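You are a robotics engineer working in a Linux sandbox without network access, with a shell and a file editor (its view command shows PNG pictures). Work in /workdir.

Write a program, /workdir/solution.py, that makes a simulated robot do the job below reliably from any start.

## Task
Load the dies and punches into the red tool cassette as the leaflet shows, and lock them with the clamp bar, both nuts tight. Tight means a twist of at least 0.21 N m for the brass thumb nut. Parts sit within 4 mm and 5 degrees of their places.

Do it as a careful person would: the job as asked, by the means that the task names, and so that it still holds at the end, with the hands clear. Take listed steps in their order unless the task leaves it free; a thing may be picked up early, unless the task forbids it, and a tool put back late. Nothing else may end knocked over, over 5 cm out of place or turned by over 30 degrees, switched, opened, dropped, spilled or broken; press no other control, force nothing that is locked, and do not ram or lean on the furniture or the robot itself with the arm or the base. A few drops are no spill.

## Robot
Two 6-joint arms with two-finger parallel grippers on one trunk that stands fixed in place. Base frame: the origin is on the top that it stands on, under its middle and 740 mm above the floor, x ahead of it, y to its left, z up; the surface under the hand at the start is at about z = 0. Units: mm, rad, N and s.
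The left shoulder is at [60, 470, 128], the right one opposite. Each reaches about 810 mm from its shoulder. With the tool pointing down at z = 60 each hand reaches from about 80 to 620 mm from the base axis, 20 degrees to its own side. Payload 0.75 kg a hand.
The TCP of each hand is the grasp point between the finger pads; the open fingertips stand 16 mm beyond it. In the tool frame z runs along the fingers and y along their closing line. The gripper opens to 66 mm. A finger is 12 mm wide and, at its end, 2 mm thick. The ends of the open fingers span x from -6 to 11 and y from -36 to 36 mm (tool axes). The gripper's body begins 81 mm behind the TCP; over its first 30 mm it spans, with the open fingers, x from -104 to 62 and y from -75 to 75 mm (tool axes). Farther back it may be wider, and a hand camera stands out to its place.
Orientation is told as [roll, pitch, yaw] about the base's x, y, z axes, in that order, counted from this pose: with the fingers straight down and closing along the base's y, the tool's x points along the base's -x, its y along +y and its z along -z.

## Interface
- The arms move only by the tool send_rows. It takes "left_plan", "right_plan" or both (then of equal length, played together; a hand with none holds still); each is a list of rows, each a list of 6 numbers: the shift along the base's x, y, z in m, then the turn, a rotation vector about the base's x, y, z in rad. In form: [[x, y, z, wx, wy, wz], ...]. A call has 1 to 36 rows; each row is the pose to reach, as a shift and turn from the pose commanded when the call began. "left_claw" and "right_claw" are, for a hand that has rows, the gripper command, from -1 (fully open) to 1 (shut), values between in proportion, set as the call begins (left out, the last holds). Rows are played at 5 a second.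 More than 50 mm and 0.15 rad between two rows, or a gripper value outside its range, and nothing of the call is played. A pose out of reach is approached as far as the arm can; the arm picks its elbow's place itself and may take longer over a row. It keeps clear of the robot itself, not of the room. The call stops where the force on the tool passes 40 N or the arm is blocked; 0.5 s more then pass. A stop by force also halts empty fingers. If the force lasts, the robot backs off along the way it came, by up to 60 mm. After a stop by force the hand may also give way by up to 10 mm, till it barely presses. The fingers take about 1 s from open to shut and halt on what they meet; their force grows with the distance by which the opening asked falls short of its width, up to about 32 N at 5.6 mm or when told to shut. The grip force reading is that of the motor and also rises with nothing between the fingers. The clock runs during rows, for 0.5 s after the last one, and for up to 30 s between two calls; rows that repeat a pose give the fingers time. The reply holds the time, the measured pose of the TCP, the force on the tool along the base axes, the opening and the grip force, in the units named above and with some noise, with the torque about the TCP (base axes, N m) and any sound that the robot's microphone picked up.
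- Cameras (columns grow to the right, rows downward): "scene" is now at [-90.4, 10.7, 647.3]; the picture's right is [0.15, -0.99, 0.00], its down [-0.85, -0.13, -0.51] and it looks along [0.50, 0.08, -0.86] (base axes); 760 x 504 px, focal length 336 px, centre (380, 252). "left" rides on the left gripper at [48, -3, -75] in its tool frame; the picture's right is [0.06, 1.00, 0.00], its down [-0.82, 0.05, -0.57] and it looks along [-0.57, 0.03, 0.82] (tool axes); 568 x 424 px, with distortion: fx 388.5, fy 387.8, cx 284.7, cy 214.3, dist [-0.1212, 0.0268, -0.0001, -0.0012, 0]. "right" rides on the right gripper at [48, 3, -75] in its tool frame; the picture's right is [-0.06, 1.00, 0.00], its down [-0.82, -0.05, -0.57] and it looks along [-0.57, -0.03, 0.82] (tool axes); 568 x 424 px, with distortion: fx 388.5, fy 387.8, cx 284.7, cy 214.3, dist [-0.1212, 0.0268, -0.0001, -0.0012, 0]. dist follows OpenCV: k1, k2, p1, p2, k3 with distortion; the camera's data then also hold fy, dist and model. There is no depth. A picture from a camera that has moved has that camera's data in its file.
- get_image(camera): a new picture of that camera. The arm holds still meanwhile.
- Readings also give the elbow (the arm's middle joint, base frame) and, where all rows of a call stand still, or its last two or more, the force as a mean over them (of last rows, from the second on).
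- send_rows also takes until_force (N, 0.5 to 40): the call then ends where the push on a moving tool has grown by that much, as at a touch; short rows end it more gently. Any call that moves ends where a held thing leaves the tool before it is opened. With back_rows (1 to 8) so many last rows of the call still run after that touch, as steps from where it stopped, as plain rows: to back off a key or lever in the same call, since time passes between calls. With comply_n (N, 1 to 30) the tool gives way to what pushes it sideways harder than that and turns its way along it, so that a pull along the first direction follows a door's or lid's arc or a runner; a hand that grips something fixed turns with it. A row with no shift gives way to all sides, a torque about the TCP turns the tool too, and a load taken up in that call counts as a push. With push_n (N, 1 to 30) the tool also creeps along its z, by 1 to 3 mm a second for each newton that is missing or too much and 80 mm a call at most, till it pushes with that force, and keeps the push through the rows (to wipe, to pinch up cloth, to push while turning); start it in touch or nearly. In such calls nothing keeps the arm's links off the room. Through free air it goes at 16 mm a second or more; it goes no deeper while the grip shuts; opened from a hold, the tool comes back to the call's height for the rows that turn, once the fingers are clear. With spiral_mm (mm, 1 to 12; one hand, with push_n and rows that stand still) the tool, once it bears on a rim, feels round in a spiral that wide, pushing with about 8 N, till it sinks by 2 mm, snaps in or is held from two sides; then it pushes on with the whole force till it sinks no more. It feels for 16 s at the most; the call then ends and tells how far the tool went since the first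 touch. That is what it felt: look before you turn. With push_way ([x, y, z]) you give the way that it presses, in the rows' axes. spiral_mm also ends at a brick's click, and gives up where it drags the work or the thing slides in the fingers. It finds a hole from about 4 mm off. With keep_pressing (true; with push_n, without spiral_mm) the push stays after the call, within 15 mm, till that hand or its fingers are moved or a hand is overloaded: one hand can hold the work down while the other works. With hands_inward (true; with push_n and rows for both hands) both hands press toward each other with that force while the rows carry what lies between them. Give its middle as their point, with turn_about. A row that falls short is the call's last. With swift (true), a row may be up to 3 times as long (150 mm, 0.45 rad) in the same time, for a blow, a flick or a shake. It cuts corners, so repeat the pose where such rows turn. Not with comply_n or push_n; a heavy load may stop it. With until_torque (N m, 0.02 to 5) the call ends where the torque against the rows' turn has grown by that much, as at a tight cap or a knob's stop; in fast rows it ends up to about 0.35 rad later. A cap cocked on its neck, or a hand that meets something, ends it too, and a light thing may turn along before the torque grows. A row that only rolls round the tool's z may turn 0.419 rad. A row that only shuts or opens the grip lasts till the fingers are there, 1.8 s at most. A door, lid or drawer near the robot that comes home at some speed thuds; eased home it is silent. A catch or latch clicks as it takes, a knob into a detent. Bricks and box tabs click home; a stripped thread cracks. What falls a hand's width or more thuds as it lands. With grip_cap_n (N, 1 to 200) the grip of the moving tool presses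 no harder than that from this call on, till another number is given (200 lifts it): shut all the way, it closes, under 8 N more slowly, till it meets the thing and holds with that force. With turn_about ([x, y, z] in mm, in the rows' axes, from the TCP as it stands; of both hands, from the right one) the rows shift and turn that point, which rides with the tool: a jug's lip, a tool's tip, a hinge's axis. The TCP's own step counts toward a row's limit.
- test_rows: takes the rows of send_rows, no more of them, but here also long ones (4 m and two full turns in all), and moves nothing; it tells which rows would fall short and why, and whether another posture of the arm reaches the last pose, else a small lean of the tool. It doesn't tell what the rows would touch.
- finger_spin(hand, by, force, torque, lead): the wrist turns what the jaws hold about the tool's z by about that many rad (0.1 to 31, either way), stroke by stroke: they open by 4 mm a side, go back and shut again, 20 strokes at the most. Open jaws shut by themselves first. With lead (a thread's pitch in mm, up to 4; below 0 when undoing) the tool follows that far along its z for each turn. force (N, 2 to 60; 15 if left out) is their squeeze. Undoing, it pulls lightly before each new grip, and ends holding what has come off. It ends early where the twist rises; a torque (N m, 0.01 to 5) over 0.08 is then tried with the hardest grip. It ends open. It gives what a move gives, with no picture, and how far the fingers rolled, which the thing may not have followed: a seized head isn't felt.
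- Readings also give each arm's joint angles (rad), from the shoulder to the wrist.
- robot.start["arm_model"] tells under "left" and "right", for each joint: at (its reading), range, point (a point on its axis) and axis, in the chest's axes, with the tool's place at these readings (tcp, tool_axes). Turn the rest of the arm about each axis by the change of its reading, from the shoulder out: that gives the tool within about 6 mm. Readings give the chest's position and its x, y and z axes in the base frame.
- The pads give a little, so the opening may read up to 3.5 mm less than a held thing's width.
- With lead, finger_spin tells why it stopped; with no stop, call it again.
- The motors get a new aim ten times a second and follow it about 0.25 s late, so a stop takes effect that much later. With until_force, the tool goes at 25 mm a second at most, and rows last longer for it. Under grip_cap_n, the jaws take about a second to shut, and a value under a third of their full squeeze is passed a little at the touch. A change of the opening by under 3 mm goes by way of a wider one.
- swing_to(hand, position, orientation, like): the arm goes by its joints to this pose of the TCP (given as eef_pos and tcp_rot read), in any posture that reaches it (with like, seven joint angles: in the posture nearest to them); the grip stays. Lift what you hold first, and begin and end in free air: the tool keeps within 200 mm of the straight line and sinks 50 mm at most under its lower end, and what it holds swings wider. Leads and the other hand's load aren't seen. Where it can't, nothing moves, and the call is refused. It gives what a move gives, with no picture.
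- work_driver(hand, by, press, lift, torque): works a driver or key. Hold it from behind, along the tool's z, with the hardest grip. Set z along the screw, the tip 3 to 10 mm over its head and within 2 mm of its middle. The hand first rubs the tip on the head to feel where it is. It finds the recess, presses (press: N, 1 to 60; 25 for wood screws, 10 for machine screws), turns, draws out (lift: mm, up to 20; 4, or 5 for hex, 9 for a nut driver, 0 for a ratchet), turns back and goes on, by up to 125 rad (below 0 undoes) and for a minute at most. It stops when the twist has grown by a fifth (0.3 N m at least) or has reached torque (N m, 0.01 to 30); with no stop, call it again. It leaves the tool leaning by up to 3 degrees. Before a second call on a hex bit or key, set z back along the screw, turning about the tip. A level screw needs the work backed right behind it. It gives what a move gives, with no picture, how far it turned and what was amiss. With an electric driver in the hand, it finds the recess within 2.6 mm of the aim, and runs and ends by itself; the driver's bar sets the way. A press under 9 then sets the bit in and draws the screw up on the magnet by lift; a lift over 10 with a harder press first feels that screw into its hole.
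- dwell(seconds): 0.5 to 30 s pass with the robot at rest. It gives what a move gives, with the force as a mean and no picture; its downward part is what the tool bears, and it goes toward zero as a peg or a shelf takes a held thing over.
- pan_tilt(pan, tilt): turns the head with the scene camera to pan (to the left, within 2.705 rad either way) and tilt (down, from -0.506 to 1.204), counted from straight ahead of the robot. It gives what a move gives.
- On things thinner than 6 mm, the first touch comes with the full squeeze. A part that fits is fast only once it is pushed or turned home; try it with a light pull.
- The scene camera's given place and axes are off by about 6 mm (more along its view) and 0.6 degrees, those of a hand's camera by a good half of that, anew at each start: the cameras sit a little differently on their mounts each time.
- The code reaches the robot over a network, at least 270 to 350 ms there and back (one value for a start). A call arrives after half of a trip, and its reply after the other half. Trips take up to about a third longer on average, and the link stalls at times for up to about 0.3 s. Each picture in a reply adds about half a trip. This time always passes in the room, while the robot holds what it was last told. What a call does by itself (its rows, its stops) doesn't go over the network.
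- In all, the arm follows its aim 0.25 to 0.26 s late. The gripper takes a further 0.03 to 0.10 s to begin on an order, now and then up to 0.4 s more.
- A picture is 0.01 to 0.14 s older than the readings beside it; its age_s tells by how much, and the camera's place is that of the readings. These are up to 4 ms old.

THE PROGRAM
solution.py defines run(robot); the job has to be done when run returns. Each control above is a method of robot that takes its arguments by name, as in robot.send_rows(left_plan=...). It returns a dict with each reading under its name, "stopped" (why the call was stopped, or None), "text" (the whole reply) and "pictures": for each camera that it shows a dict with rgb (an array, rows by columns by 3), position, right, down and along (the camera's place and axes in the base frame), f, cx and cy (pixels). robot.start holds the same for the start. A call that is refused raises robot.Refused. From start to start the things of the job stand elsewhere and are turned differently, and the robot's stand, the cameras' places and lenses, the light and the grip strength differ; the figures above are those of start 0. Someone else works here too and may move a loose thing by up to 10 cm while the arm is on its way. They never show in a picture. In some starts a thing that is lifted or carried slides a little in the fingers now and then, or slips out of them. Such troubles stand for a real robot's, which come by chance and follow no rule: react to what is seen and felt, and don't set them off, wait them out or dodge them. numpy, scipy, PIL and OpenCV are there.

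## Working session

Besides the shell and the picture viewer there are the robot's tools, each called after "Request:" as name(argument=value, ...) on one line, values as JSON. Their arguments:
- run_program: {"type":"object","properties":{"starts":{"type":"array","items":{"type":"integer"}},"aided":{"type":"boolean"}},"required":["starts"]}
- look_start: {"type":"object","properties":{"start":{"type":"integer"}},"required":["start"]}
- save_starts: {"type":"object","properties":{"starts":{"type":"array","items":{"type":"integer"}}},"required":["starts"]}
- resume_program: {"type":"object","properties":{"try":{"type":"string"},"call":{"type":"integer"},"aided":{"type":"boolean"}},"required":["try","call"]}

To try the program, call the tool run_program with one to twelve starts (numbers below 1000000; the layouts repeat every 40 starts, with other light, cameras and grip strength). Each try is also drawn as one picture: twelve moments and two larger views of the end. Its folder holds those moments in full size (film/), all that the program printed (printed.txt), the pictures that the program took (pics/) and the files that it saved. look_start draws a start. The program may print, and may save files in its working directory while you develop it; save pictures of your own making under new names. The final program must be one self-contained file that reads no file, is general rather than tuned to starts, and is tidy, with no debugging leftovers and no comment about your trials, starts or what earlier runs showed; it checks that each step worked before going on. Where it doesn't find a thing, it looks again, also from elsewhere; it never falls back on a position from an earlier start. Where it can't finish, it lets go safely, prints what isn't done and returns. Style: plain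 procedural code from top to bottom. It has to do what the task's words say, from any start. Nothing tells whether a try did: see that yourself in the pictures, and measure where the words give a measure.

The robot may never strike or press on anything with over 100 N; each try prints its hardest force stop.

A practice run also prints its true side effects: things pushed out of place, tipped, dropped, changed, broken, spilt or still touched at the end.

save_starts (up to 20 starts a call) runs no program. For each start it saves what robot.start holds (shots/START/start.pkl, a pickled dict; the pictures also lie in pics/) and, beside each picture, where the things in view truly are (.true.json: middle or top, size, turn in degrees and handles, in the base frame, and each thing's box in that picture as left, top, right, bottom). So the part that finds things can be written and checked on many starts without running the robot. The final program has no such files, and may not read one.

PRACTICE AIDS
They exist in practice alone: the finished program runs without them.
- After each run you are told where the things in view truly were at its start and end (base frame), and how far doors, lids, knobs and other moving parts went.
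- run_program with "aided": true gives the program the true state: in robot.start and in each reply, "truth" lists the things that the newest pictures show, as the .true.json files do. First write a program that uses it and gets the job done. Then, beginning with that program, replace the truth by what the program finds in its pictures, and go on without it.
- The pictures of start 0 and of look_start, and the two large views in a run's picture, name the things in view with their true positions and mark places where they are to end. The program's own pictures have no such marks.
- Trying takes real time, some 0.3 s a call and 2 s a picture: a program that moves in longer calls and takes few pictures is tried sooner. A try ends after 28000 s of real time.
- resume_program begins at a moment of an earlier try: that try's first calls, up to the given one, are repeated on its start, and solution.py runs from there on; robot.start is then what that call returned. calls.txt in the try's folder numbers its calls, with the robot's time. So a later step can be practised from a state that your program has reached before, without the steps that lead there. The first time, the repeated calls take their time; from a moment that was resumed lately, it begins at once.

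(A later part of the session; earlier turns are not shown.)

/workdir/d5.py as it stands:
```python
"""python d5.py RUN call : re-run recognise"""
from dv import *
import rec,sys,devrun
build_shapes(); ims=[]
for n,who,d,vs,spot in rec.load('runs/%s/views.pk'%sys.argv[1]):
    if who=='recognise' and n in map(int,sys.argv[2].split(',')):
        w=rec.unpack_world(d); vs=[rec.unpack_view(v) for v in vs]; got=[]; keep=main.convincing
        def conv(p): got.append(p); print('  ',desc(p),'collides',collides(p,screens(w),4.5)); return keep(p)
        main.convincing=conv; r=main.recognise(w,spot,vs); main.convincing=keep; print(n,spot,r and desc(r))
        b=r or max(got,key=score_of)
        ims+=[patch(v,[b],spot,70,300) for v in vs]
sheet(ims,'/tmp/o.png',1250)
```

```bash
cd /workdir && python d5.py 033_start143 567 2>&1 | cut -c1-170; sed -i 's/patch(v,\[b\],spot,70,300)/patch(v,[b],spot,170 if b["kind"]=="clamp bar" else 70,400 if b["kind"]=="clamp bar" else 300)/' d5.py; python d5.py 033_start143 567 >/dev/null; sed -n 235,315p src/s3.py
```

```text
   clamp bar    c=[124.  170.5  13.3] tilt  96.7 yaw  -78.5 score 173 seen 560 sh [0.48 0.   0.63] collides False
567 [174.97 170.84  24.  ] clamp bar    c=[124.  170.5  13.3] tilt  96.7 yaw  -78.5 score 173 seen 560 sh [0.48 0.   0.63]
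    if index not in table:
        weights = facing(shape, DIRECTIONS[index])
        weights[1::2] = 0
        chosen = np.flatnonzero(weights > 0.25)
        chosen = chosen[~hidden_by(shape, shape['points'][chosen], shape['centre'] + 400 * DIRECTIONS[index])]
        table[index] = chosen, weights[chosen].astype(np.float32)
    return table[index]


def attitudes(shape, any_way):
    """Turns in which a shape may rest on a flat top, or else turns of all sorts."""
    tilts = shape['rests']
    if any_way:
        ups = sphere_points(150)
        ups = ups[ups[:, X] >= 0] if not shape.get('ear') else ups
        tilts = [turn(Y, -np.arccos(z)) @ turn(Z, -np.arctan2(y, x)) for x, y, z in ups]
    step = 6 if shape['family'] == 'bar' else 15 if any_way else 10
    found = []
    for tilt in tilts:
        level = abs(tilt[Z, Z]) > 0.999 and not shape.get('ear')
        span = (step if shape['family'] == 'nut' else 180) if level else 360
        found += list(turn(Z, np.radians(np.arange(0, span, step))) @ tilt)
    return found


def search(kinds, spot, views, known, floors, any_way=False):
    """The best-fitting things of these kinds within about 30 mm of a spot, best first."""
    radius = max(SHAPES[kind]['radius'] for kind in kinds)
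    cell = 3.0 if radius < 100 else 5.0
    play, half = 11, 12 + int(radius / cell) + 1
    levels = np.arange(int((max(floors) + min(2 * radius, 160)) / cell) + 2)
    z, x, y = np.meshgrid(levels, *[np.arange(-half, half + 1)] * 2, indexing='ij')
    grid = np.stack([x, y, z], -1) * cell + [*spot[:2], 0]
    volumes = []
    for view in views:
        scale = view['f'] / norm(view['T'][:3, 3] - spot)
        maps = clue_maps(view, known, max(0.7 * cell * scale, 1.5)) * min(scale, 1)
        volume = maps[(slice(None), *pixels(maps[0], project(view, grid) / 2))]
        volumes.append(sliding_window_view(volume, (2 * play + 1,) * 2, (2, 3)))
    guesses = []
    for kind in kinds:
        shape = SHAPES[kind]
        for R, floor in ((R, floor) for R in attitudes(shape, any_way) for floor in floors):
            T = shift(*spot[:2] - put(R, shape['centre'])[:2], floor - put(R, shape['corners'])[:, Z].min()) @ R
            score = 0
            for view, volume in zip(views, volumes):
                M = inv(view['T']) @ T
                chosen, weights = seen_along(shape, inv(M)[:3, 3] - shape['centre'])
                x, y, z = np.rint((put(T, shape['points'][chosen]) - [*spot[:2], 0]) / cell).astype(int).T
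                windows = volume[clue_of(shape, chosen, M), z.clip(0, levels[-1]), x + half - play, y + half - play]
                score = score + weights @ windows.reshape(len(chosen), -1)
            best = np.array(divmod(int(score.argmax()), 2 * play + 1)) - play
            guesses.append((score.max(), new_thing(kind, shift(*best * cell) @ T)))
    picked, most = [], 12 if any_way else 4
    for _, guess in sorted(guesses, key=lambda g: -g[0]):
        same = [p for p in picked if p['kind'] == guess['kind']]
        if ((not same or len(picked) < 3 * most and len(same) < most) and all(apart(guess, p) > 9 for p in same)
                and not collides(guess, known, 6)):
            picked.append(guess)
    spread = ANY_WAY if any_way else ON_TABLE
    return sorted((fit(guess, views, known, spread) for guess in picked), key=score_of, reverse=True)


def collides(thing, others, depth):
    """Whether a thing reaches so deep into others or into the table, or sits just where another part does."""
    return (part_clearance(thing['shape'], thing['T'][None], others)[0] < -depth
            or any(norm(centre_of(thing) - centre_of(other)) < 12 for other in others))


def twins(shape):
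    """The turns that leave a shape looking the same."""
    count = 1 if shape.get('ear') else 24 if shape['family'] == 'nut' else 2
    return turn(Z, np.arange(count) * 2 * np.pi / count)


def apart(a, b):
    """How far the corners of a thing lie, at the most, from those of the same thing at another pose."""
    corners = a['shape']['corners']
    return norm(put(a['T'] @ twins(a['shape']), corners) - put(b['T'], corners)).max(1).min()
```

View /tmp/o.png

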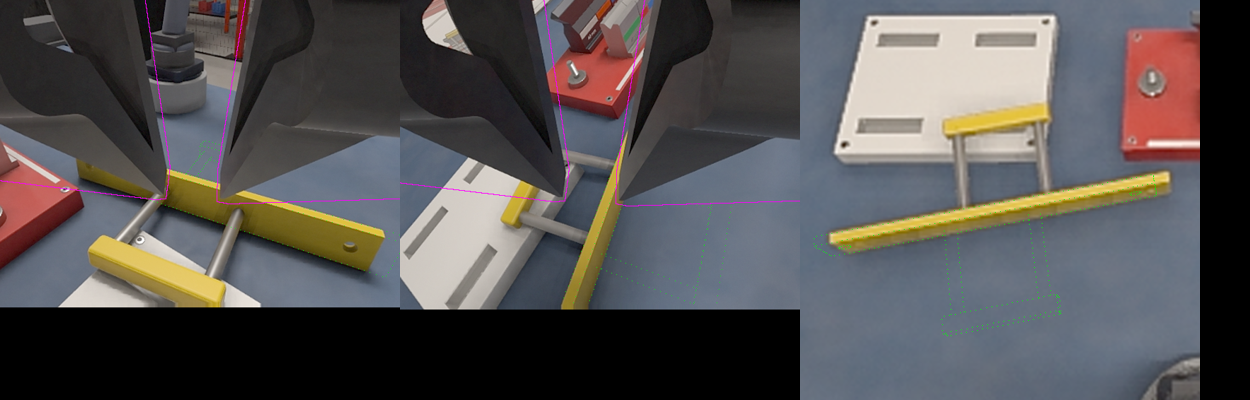

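```bash
cd /workdir && cat build.sh && cat solution.py && wc -l src/*.py && ls
```

```text
#!/bin/bash
cd /workdir; cat src/s[0-9].py > main.py
import sys; sys.path.insert(0,'/workdir')
import devrun
def run(robot): devrun.run(robot,limit=1800,drops=0.55)
  291 src/s1.py
  201 src/s2.py
  315 src/s3.py
  152 src/s4.py
  235 src/s5.py
  163 src/s6.py
  190 src/s7.py
  238 src/s8.py
  182 src/s9.py
 1967 total
__pycache__
an1.py
an2.py
an3.py
an4.py
an5.py
an6.py
arm0.py
arm1.py
arm2.py
ba0.py
ba1.py
ba_1.pkl
ba_T.pkl
build.sh
crop.py
ctl0.py
d1.py
d2.py
d3.py
d4.py
d5.py
d6.py
d7.py
d8.py
d9.py
dev2.py
devlib.py
devrun.py
dv.py
ed.py
fr0.py
fr1.py
fr2.pkl
fr2.py
fr3.py
fr4.py
geo.py
grip0.py
grip1.py
kin0.py
lifts.py
main.py
mkworlds.py
mont.py
old
pics
rec.py
replay_follow.py
runs
self0.py
self1.py
self2.py
self3.py
self4.py
self5.py
self6.py
shots
show_truth.py
show_truth2.py
showlog.py
sol_dev.py
solution.py
src
st.py
start0
surv0.py
t1.py
t2.py
t3.py
t4.py
t5.py
t6.py
t7.py
tdrop.py
tplan.py
tway.py
v1.py
v2.py
v3.py
v4.py
v5.py
vis0.py
worlds.pk
```

```bash
cd /workdir && cat src/s1.py src/s2.py
```

```text
"""Loads the dies and punches into the red cassette as the leaflet shows and locks them with the clamp bar.

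Poses are 4 x 4 matrices in the base frame (mm, rad).  The program fits edge models of the things to its
pictures, calibrates each arm and hand camera on the fixtures, plans every grasp against what it has seen,
and looks at the result of each step before it goes on.
"""
from contextlib import suppress
from itertools import product

import cv2
import numpy as np
from numpy.lib.stride_tricks import sliding_window_view
from scipy.spatial import ConvexHull
from scipy.spatial.transform import Rotation

X, Y, Z = 0, 1, 2


class Setback(Exception):
    """A step did not go as planned."""


# ---------------------------------------------------------------------------------------------- frames

def shift(x=0.0, y=0.0, z=0.0):
    T = np.zeros(np.broadcast(x, y, z).shape + (4, 4)) + np.eye(4)
    T[..., X, 3], T[..., Y, 3], T[..., Z, 3] = x, y, z
    return T


def turn(axis, angle):
    i, j = (axis + 1) % 3, (axis + 2) % 3
    T = np.zeros(np.shape(angle) + (4, 4)) + np.eye(4)
    T[..., i, i] = T[..., j, j] = np.cos(angle)
    T[..., j, i] = np.sin(angle)
    T[..., i, j] = -T[..., j, i]
    return T


def frame(R, p):
    T = np.eye(4)
    T[:3, :3], T[:3, 3] = R, p
    return T


def twist(x):
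    """The pose given by a shift and a rotation vector."""
    return frame(cv2.Rodrigues(np.array(x[3:], float))[0], x[:3])


def change(A, B):
    """Shift and rotation vector, along the outer axes, that lead from pose A to pose B."""
    return np.r_[B[:3, 3] - A[:3, 3], Rotation.from_matrix(B[:3, :3] @ A[:3, :3].T).as_rotvec()]


def changed(A, x):
    return frame(twist(x)[:3, :3] @ A[:3, :3], A[:3, 3] + x[:3])


def inv(T):
    return np.linalg.inv(T)


def put(T, points):
    return points @ np.swapaxes(T[..., :3, :3], -1, -2) + (T[..., None, :3, 3] if T.ndim > 2 else T[:3, 3])


def norm(v):
    return np.sqrt((np.asarray(v) ** 2).sum(-1))


def pointing(yaw, pitch):
    """Tool turn with the fingers down, or leaning by `pitch` toward the heading `yaw`."""
    return turn(Z, yaw) @ turn(Y, np.pi - pitch)


# ------------------------------------------------------------------------------------------------ arms

LOWEST = np.array([-2.9, -1.6, 0.5, -2.9, 0.3, -2.98])
HIGHEST = np.array([2.9, 1.17, 2.8, 2.9, 2.12, 2.98])
UPPER_ARM, UPPER_ARM_BEND = np.hypot(59.55, 300), np.arctan2(59.55, 300)
JOINT_AXES = [Z, Y, Y, Z, Y, Z]
WIDE, STRONGEST = 66.0, 1.28
STICKING, LEARNING = 0.001, 0.3


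def shoulder_at(side):
    return shift(60, 470 * side, 128)


def camera_mount(side):
    return turn(Z, -0.0602 * side) @ shift(48.3, 0, -74.4) @ turn(Y, -0.613) @ turn(Z, -np.pi / 2)


def new_arm(robot, name, side):
    """The state of one arm; `offsets`, `base` and `mount` are what the calibration corrects."""
    arm = dict(robot=robot, name=name, side=side, offsets=np.zeros(6), base=shoulder_at(side),
               mount=camera_mount(side), way=np.zeros(6), extra=np.zeros(6), held=None, failures=[], overlap=1.5)
    take_readings(arm, robot.start)
    arm['sent'] = arm['read']
    return arm


def joint_frames(base, q):
    a = np.moveaxis(q, -1, 0)
    waist = base @ turn(Z, a[0])
    shoulder = waist @ turn(Y, a[1])
    elbow = shoulder @ shift(59.55, 0, 300) @ turn(Y, a[2])
    roll = elbow @ shift(z=300) @ turn(Z, a[3])
    wrist = roll @ turn(Y, a[4])
    return waist, shoulder, elbow, roll, wrist, wrist @ turn(Z, a[5]) @ shift(z=200)


def tool_at(arm, q):
    return joint_frames(arm['base'], q)[-1]


def joints_for(base, T):
    """Joint angles (elbow up) for tool poses; NaN where the arm is too short."""
    T = inv(base) @ T
    x, y, z = np.moveaxis(T[..., :3, 3] - 200 * T[..., :3, Z], -1, 0)
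    with np.errstate(invalid='ignore'):
        bend = np.arccos((x * x + y * y + z * z - UPPER_ARM ** 2 - 300 ** 2) / (600 * UPPER_ARM))
    waist, elbow = np.arctan2(y, x), bend + UPPER_ARM_BEND
    shoulder = (np.arctan2(np.hypot(x, y), z) - UPPER_ARM_BEND
                - np.arctan2(300 * np.sin(bend), UPPER_ARM + 300 * np.cos(bend)))
    W = turn(Y, -shoulder - elbow) @ turn(Z, -waist) @ T
    return np.stack([waist, shoulder, elbow, np.arctan2(W[..., 1, 2], W[..., 0, 2]),
                     np.arccos(np.clip(W[..., 2, 2], -1, 1)), np.arctan2(W[..., 2, 1], -W[..., 2, 0])], -1)


def payload(arm):
    return arm['held']['shape']['mass'] if arm['held'] else 0


def shoulder_load(arm, q):
    """The moment of the arm and its load about the shoulder, in kg m."""
    slope = q[..., 1] + q[..., 2]
    elbow = UPPER_ARM * np.sin(q[..., 1] + UPPER_ARM_BEND)
    wrist = elbow + 300 * np.sin(slope)
    lean = np.sin(slope) * np.cos(q[..., 4]) + np.cos(slope) * np.sin(q[..., 4]) * np.cos(q[..., 3])
    return (elbow + 1.35 * wrist + 68 * lean + payload(arm) * (wrist + 220 * lean)) / 1000


def joint_margin(arm, q):
    """The angle left to the nearest limit, to the hand folding back on the forearm, to an elbow so straight
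    that its friction reads as a push on the tool, or to a reach at which the shoulder cannot lift."""
    read = q - arm['offsets']
    limits = np.minimum(read - LOWEST, HIGHEST - read).min(-1)
    folding = np.maximum(1.8 - q[..., 4], 2.2 - np.abs(q[..., 5]))
    stretching = q[..., 2] - 0.8 - 0.35 * payload(arm)
    lifting = 2 * (STRONGEST - shoulder_load(arm, q))
    return np.nan_to_num(np.min([limits, folding, stretching, lifting], 0), nan=-1)


def take_readings(arm, reply):
    name = arm['name']
    T = frame(Rotation.from_euler('xyz', reply[name + '_tcp_rot']).as_matrix(), reply[name + '_eef_pos'])
    arm['read'] = joints_for(shoulder_at(arm['side']), T @ pointing(0, 0))
    arm['opening'], arm['twist'] = reply[name + '_opening'], reply[name + '_ft_torque'][Z]


def posture(arm):
    return arm['read'] + arm['offsets']


def tool(arm):
    return tool_at(arm, posture(arm))


def lag(arm, q):
    """By how much each joint sags behind its command, and by how much friction holds it back."""
    frames = joint_frames(arm['base'], q)

    def moment(mass, place, joints):
        return mass / 1000 * np.array([np.cross(place - F[:3, 3], [0, 0, -1]) @ F[:3, axis] * (j < joints)
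                                       for j, (F, axis) in enumerate(zip(frames, JOINT_AXES))])

    own = (moment(0.8, put(frames[1], np.array([42., 0, 210])), 2)
           + moment(0.9, put(frames[2], np.array([0., 0, 150])), 3)
           + moment(0.9, put(frames[5], np.array([-10., 0, -125])), 5))
    load = moment(payload(arm), put(frames[5], np.array([0., 0, 20])), 5)
    sag = [0, 2.6, 6.3, 0, 0, 0] + own * [0, 24.7, 0, 127, 47, 0] + load * [0, 50, 31, 130, 58, 0]
    friction = [2.9, 8.6, 7.3, 2.1, 3.8, 2.6] + np.abs(own * 11.4 + load * 19) * [0, 1, 0, 0, 0, 0]
    return sag / 1000, friction / 1000


def send(arm, commands, **options):
    """Plays joint commands as rows; a stop or a row that falls short is a setback."""
    name, steps = arm['name'], []
    for before, after in zip([arm['sent'], *commands], commands):
        way = change(tool_at(arm, before), tool_at(arm, after))
        largest_turn = 0.13 if np.abs(after - before)[:5].max() > 1e-7 else 0.35
        count = int(max(norm(way[:3]) / 44, norm(way[3:]) / largest_turn, np.abs(after - before).max() / 0.35)) + 1
        steps += list(np.linspace(before, after, count + 1)[1:])
    for part in np.array_split(np.array(steps), (len(steps) + 35) // 36):
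        start = joint_frames(np.eye(4), arm['sent'])[-1]
        rows = [(change(start, T) / [1000, 1000, 1000, 1, 1, 1]).tolist() for T in joint_frames(np.eye(4), part)[-1]]
        reply = arm['robot'].send_rows(**{name + '_plan': rows}, **options)
        take_readings(arm, reply)
        arm['sent'] = arm['read'] if reply['stopped'] else part[-1]
        if reply['stopped']:
            raise Setback(reply['stopped'])
        if 'out of reach' in reply['text']:
            swing(arm, posture(arm))
            raise Setback('the %s arm fell short' % name)
    return reply


def follow(arm, path, learn=True):
    """Moves through joint angles.  The commands lead a moving joint by its friction and let the others stick.
    In free air (`learn`) the error left over corrects the next commands."""
    commands, rest = [], posture(arm)
    for q in path:
        moving = np.abs(q - rest) > STICKING
        arm['way'] = np.where(moving, np.sign(q - rest), arm['way'])
        rest = np.clip(rest, q - STICKING, q + STICKING)
        sag, friction = lag(arm, q)
        lead = arm['way'] * np.where(moving, friction, (friction - 0.005).clip(0))
        commands.append(q - arm['offsets'] - sag + lead + arm['extra'])
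    reply = send(arm, np.array(commands + commands[-1:]))
    if learn:
        error = np.where(moving, path[-1], rest) - posture(arm)
        arm['extra'] = np.clip(arm['extra'] + LEARNING * error.clip(-0.02, 0.02), -0.04, 0.04)
    return reply


def line(arm, start, goal, step):
    """Joint angles along the straight way between two tool poses, `step` mm apart at the most."""
    way = change(start, goal)
    count = int(max(norm(way[:3]) / step, norm(way[3:]) / 0.07)) + 1
    return joints_for(arm['base'], np.array([changed(start, way * (i + 1) / count) for i in range(count)]))


def passable(arm, path):
    """Whether a path has no jump in it, and comes no nearer to the joints' limits than it may or than it begins."""
    margins = joint_margin(arm, path)
    return margins.min() > min(margins[0], 0) - 0.06 and np.abs(np.diff(path, axis=0)).max() < 0.4


def glide(arm, goal, step=10, learn=True):
    path = line(arm, tool(arm), goal, step)
    if not passable(arm, np.r_[[posture(arm)], path]):
        raise Setback('the %s arm cannot follow a straight way' % arm['name'])
    follow(arm, path, learn)


def miss(arm, goal):
    """How far the fingertips, or the foot of the held part, lie from where they would be at the goal."""
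    return (tool(arm) - goal)[:3] @ (arm['held']['grip'][:, 3] if arm['held'] else [0, 0, 16, 1])


def settle(arm, goal, within=0.7):
    for _ in range(3):
        if norm(miss(arm, goal) * [1, 1, 0.5]) > within:
            glide(arm, goal)


def feel_along(arm, aims, way):
    """Goes from aim to aim in the direction `way`; False as soon as something holds the tool back."""
    for aim in aims:
        extra = arm['extra']
        for _ in range(2):
            glide(arm, aim, 4.5)
            if miss(arm, aim) @ way > -3:
                break
        else:
            arm['extra'] = extra
            return False
    return True


def grip(arm, opening, force=200):
    """Sets the opening; at 0 the fingers shut on what lies between them."""
    options = {arm['name'] + '_claw': float(np.clip(1 - opening / 33, -1, 1)), 'grip_cap_n': force}
    send(arm, arm['sent'][None], **options)


def swing(arm, q):
    """Goes to a posture with the robot's own planner, after which the commanded pose is known for sure."""
    read = q - arm['offsets'] - lag(arm, q)[0]
    T = joint_frames(shoulder_at(arm['side']), read)[-1]
    rot = Rotation.from_matrix((T @ inv(pointing(0, 0)))[:3, :3]).as_euler('xyz')
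    like = np.insert(read * np.where(np.array(JOINT_AXES) == Z, -arm['side'], 1), 2, 0)
    reply = arm['robot'].swing_to(hand=arm['name'], position=T[:3, 3].tolist(), orientation=rot.tolist(),
                                  like=like.tolist())
    take_readings(arm, reply)
    arm['sent'] = arm['read'] if reply['stopped'] else read
    arm['extra'] = np.zeros(6)


# ---------------------------------------------------------------------------------------------- shapes

CASSETTE_TOP, RACK_TOP, SEAT, SLOT_X, SLOT_END, STUD_Y, STUD_TOP = 23.6, 19.3, 9.7, 31.9, 70.8, 118.0, 51.6
BAR_SEAT, NUT_ON_STUD, NUT_SEAT = 31.5, 47.6, 40.1
COLOURS = ['red', 'orange', 'yellow', 'green', 'blue', 'white']
OUTLINE = 8
SHAPES = {}


def box(x0, x1, y0, y1, z0, z1):
    return np.array([(x, y, z) for z in (z0, z1) for x, y in ((x0, y0), (x1, y0), (x1, y1), (x0, y1))], float)


def rim(x, y, z, radius, corners=24):
    a = np.arange(corners) * 2 * np.pi / corners
    return np.c_[x + radius * np.cos(a), y + radius * np.sin(a), np.full(corners, z)]


def cylinder(x, y, z0, z1, radius):
    return np.r_[rim(x, y, z0, radius, 12), rim(x, y, z1, radius, 12)]


def loop(points):
    return [(a, b, np.zeros(3)) for a, b in zip(points, np.roll(points, -1, 0))]


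def prism_edges(corners):
    low, high = np.split(np.array(corners, float), 2)
    return loop(low) + loop(high) + [(a, b, np.zeros(3)) for a, b in zip(low, high)]


def round_edges(x, y, z0, z1, radius):
    """The upper rim of a cylinder, and lines on its side that count only where they are its outline."""
    return loop(rim(x, y, z1, radius)) + [(a, a + [0, 0, z1 - z0], n)
                                          for a, n in zip(rim(x, y, z0, radius), rim(0, 0, 0, 1))]


def hull_shape(solids):
    """A shape made of convex solids, each given by its corners."""
    planes = [np.unique(ConvexHull(s).equations.round(4), axis=0) for s in solids]
    corners = np.concatenate(solids)
    centre = (corners.min(0) + corners.max(0)) / 2
    return dict(planes=np.array([np.resize(p, (max(map(len, planes)), 4)) for p in planes], np.float32),
                solids=solids, corners=corners, centre=centre, radius=norm(corners - centre).max(),
                half=corners.max(0) - centre)


def skin_points(solids, spacing):
    """Points all over the surfaces of convex solids, corners first, about `spacing` apart."""
    steps = np.linspace(0, 1, 25)
    shares = np.array([(a, b, 1 - a - b) for a in steps for b in steps if a + b < 1.001])
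    points = np.concatenate(solids + [(shares @ solid[ConvexHull(solid).simplices]).reshape(-1, 3) for solid in solids])
    chosen, gaps, corners = [], np.full(len(points), np.inf), sum(map(len, solids))
    while gaps.max() > spacing or gaps[:corners].max() > spacing / 3:
        chosen.append(gaps[:corners].argmax() if gaps[:corners].max() > spacing / 3 else gaps.argmax())
        gaps = np.minimum(gaps, norm(points - points[chosen[-1]]))
    return points[chosen]


def make_shape(solids, edges, colour=None, band=None, spacing=2.5):
    """Adds sample points on the edges and faces; the colour covers all faces, or the sides within the band."""
    shape, random = hull_shape(solids), np.random.default_rng(0)
    samples = []
    for a, b, normal in edges:
        count = max(int(round(norm(b - a) / spacing)), 1)
        samples += [np.r_[a + (b - a) * (i + 0.5) / count, (b - a) / count, normal, -1] for i in range(count)]
    for solid in solids:
        hull = ConvexHull(solid)
        a, b, c = solid[hull.simplices].transpose(1, 0, 2)
        area = norm(np.cross(b - a, c - a)) / 2
        count = int(area.sum() / (3 * spacing ** 2))
        for i in np.searchsorted(np.cumsum(area) / area.sum(), (np.arange(count) + 0.5) / count):
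            p, normal = random.dirichlet([1, 1, 1]) @ [a[i], b[i], c[i]], hull.equations[i, :3]
            painted = colour and (band is None or band[0] + 1 < p[Z] < band[1] - 1 and abs(normal[Y]) > 0.9)
            if distance_to(shape, p[None] + 0.1 * normal)[0] > 0:
                samples.append(np.r_[p, 0, 0, 0, normal, OUTLINE + 1 + COLOURS.index(colour) if painted else OUTLINE])
    samples = np.array(samples)
    shape.update(points=samples[:, :3], along=samples[:, 3:6], normals=samples[:, 6:9],
                 clue=samples[:, 9].astype(int), spacing=spacing, colour=colour)
    return shape


def distance_to(shape, points):
    planes = shape['planes']
    return (planes[..., :3] @ points.T.astype(np.float32) + planes[..., 3:]).max(1).min(0)


def hidden_by(shape, points, eye, skin=0.25):
    """Which points the shape covers as seen from the eye, all in the shape's frame."""
    planes = shape['planes']
    near = planes[..., :3] @ points.T.astype(np.float32) + planes[..., 3:] + skin
    far = (planes[..., :3] @ eye.astype(np.float32) + planes[..., 3])[..., None] + skin
    with np.errstate(divide='ignore', invalid='ignore'):
        crossing = near / (near - far)
    enters = np.where(near > 0, np.where(far > 0, 9, crossing), 0).max(1)
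    leaves = np.where((near <= 0) & (far > 0), crossing, 1).min(1)
    return (enters < leaves).any(0)


def tool_shape(family, length, colour, ear=0.0):
    """A die or punch: x along its length, y across its profile, z up from the bottom of its tang."""
    half = length / 2 - 0.25

    def both_sides(profile):
        return profile + [(-y, z) for y, z in profile[::-1] if y > 0]

    def prism(profile):
        return np.array([(x, y, z) for x in (-half, half) for y, z in profile])

    tang, flange = [(5.05, 0), (6.45, 1.4), (6.45, 13.9)], [(17.85, 13.9), (17.85, 21.8)]
    solids = [prism(both_sides(tang)), prism(both_sides(flange)), box(-half, half, -5, 5, 5, 50)]
    if family == 'die':
        body = [(13, 21.8), (13, 57), (11.2, 58.8), (6, 58.8), (0, 51.9)]
        solids += [prism(body + [(0, 21.8)]) * [1, side, 1] for side in (1, -1)]
    else:
        body = [(13, 21.8), (13, 43.1), (6.9, 53.7), (6.9, 73.65), (0.9, 80.5)]
        solids += [prism(both_sides(body[:3])), prism(both_sides(body[2:]))]
    back, front = np.split(prism(both_sides(tang + flange + body)), 2)
    front[front[:, Z] > 70, X] += ear
    edges = loop(back) + [(a, b, np.zeros(3)) for a, b in zip(back, front)]
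    if ear:
        slope = np.array([(half, 6.9, 57.9), (half + ear, 6.9, 71.4)])
        front = np.r_[front[:8], slope, front[8:12], slope[::-1] * [1, -1, 1], front[12:]]
        solids.append(np.r_[front[8:16], front[8:16] * [0, 1, 1]])
    edges += loop(front) + [(np.array([-half, y, z]), np.array([half, y, z]), np.zeros(3))
                            for y in (-13, 13) for z in (34.8, 43)[:2 if family == 'die' else 1]]
    shape = make_shape(solids, edges, colour, (34.8, 43))
    shape.update(family=family, length=2 * half, ear=ear, mass=length * (0.011 if family == 'die' else 0.0125),
                 weight_at=np.array([0, 0, 31.0 if family == 'die' else 36.0]))
    lying = turn(X, np.radians(98 if family == 'die' else 102))
    shape['rests'] = [np.eye(4), lying, turn(Y, -np.pi / 2)] + ([inv(lying), turn(Y, 1.34)] if ear else [])
    return shape


def build_shapes():
    for length, colour in ((40, 'green'), (20, 'red'), (50, 'blue'), (30, 'yellow')):
        SHAPES[colour + ' die'] = tool_shape('die', length, colour)
    for length, colour in ((35, 'orange'), (25, 'blue')):
        SHAPES[colour + ' punch'] = tool_shape('punch', length, colour)
    SHAPES['ear punch'] = tool_shape('punch', 40, None, ear=11.75)

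    solids = [box(-135, 135, -17.55, 17.55, 0, 7.5), box(-44.2, 44.2, -7.65, 7.65, 79.3, 92)]
    edges = prism_edges(solids[0]) + prism_edges(solids[1])
    for side in (-1, 1):
        solids.append(cylinder(34 * side, 0, 7.5, 79.3, 4.9))
        edges += loop(rim(STUD_Y * side, 0, 7.5, 4.7, 12)) + round_edges(34 * side, 0, 7.5, 79.3, 4.9)[24:]
    SHAPES['clamp bar'] = dict(make_shape(solids, edges, 'yellow', spacing=4), family='bar', mass=0.35,
                               weight_at=np.array([0, 0, 20.0]), rests=[np.eye(4), turn(X, np.radians(96))])

    edges = (round_edges(0, 0, 5.75, 16.7, 14.85) + round_edges(0, 0, 0, 5.75, 8.9) + loop(rim(0, 0, 5.75, 14.85))
             + loop(rim(0, 0, 0, 8.9)) + loop(rim(0, 0, 16.7, 5.05, 12)))
    solids = [cylinder(0, 0, 5.75, 16.7, 14.85), cylinder(0, 0, 0, 5.75, 8.9)]
    SHAPES['nut'] = dict(make_shape(solids, edges, 'yellow'), family='nut', mass=0.06,
                         weight_at=np.array([0, 0, 10.0]), rests=[np.eye(4), turn(X, np.pi), turn(Y, np.pi / 2)])

    top = CASSETTE_TOP
    solids = [box(-40, 40, -SLOT_END, SLOT_END, 0, SEAT), box(6.9 - SLOT_X, SLOT_X - 6.9, -SLOT_END, SLOT_END, 0, top)]
    edges = prism_edges(box(-61.7, 61.7, -141.75, 141.75, 0, top)) + loop(box(-59.15, -54, -119.8, 119.8, top, top)[:4])
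    for side in (-1, 1):
        y = STUD_Y * side
        solids += [box(SLOT_X + 6.9, 61.7, -SLOT_END, SLOT_END, 0, top) * [side, 1, 1],
                   box(-61.7, 61.7, SLOT_END, 141.75, 0, top) * [1, side, 1],
                   cylinder(0, y, top, BAR_SEAT, 11.9), cylinder(0, y, top, STUD_TOP, 4)]
        edges += loop(box(SLOT_X * side - 6.9, SLOT_X * side + 6.9, -SLOT_END, SLOT_END, top, top)[:4])
        edges += round_edges(0, y, top, BAR_SEAT, 11.9) + round_edges(0, y, BAR_SEAT, STUD_TOP, 4)
    SHAPES['cassette'] = dict(make_shape(solids, edges, 'red', spacing=5), top=top)

    solids = [box(-71.85, 71.85, -87.85, 87.85, 0, RACK_TOP)]
    edges = prism_edges(solids[0])
    for x, y in ((-45, -45), (-45, 45), (45, -45), (45, 45)):
        edges += loop(box(x - 7.6, x + 7.6, y - 28, y + 28, RACK_TOP, RACK_TOP)[:4])
    SHAPES['rack'] = dict(make_shape(solids, edges, 'white', spacing=5), top=RACK_TOP)

    for side in (-1, 1):
        cover = np.array([(-4, -1, 17.5), (9, -1, 17.5), (-4, 3, 17.5), (9.5, 3, 17.5), (-33, 5, -58), (-33, 28, -58),
                          (19, 17, -15), (19, 2, -15), (31, 26, -38), (31, 4, -38), (31, 6, -58), (31, 28, -58)])
        SHAPES['finger cover', side] = hull_shape([cover * [1, side, 1]])
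    tip = np.r_[box(-2.5, 7.8, 0, 2, 16.2, 16.2)[:4], box(-14, 14.2, 3, 15, -15, -15)[:4], box(-20, 17, 4.5, 20, -28, -28)[:4]]
    SHAPES['finger skin'] = np.r_[skin_points([tip], 4.5), skin_points([box(-28, 32, 5, 25, -72, -28)], 10)]
    SHAPES['hand'] = hull_shape([box(-22, 22, -75, 75, -100, -72), box(22, 62, -12, 12, -100, -70),
                                 box(-120, -22, -37, 37, -145, -94), box(-45, 45, -45, 45, -230, -81)])
    SHAPES['hand skin'] = skin_points(SHAPES['hand']['solids'], 20)
    SHAPES['upper arm'] = hull_shape([box(-28, 28, -55, 55, -30, 60), box(-22, 22, -35, 35, 0, 325),
                                      box(0, 85, -55, 55, 270, 330)])
    SHAPES['forearm'] = hull_shape([box(-35, 35, -50, 50, -30, 330)])
    SHAPES['unknown'] = hull_shape([cylinder(0, 0, 0, 100, 45)])
    SHAPES['unseen'] = hull_shape([box(-300, 900, -800, 800, 0, 100)])
    SHAPES['pole'] = hull_shape([np.r_[rim(0, 0, 0, 56, 12), rim(0, 0, 55, 48, 12)], cylinder(0, 0, 0, 105, 38),
                                 np.r_[rim(0, 0, 80, 23, 12), rim(-130, 0, 600, 23, 12)]])
    SHAPES['arm base'] = hull_shape([cylinder(0, 0, 0, 7, 118), cylinder(0, 0, 0, 95, 74), cylinder(0, 0, 0, 155, 60),
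                                     box(-195, 0, -55, 55, 0, 70)])


def new_thing(kind, T):
    return dict(kind=kind, shape=SHAPES[kind], T=T)


def centre_of(thing):
    return put(thing['T'], thing['shape']['centre'])
```

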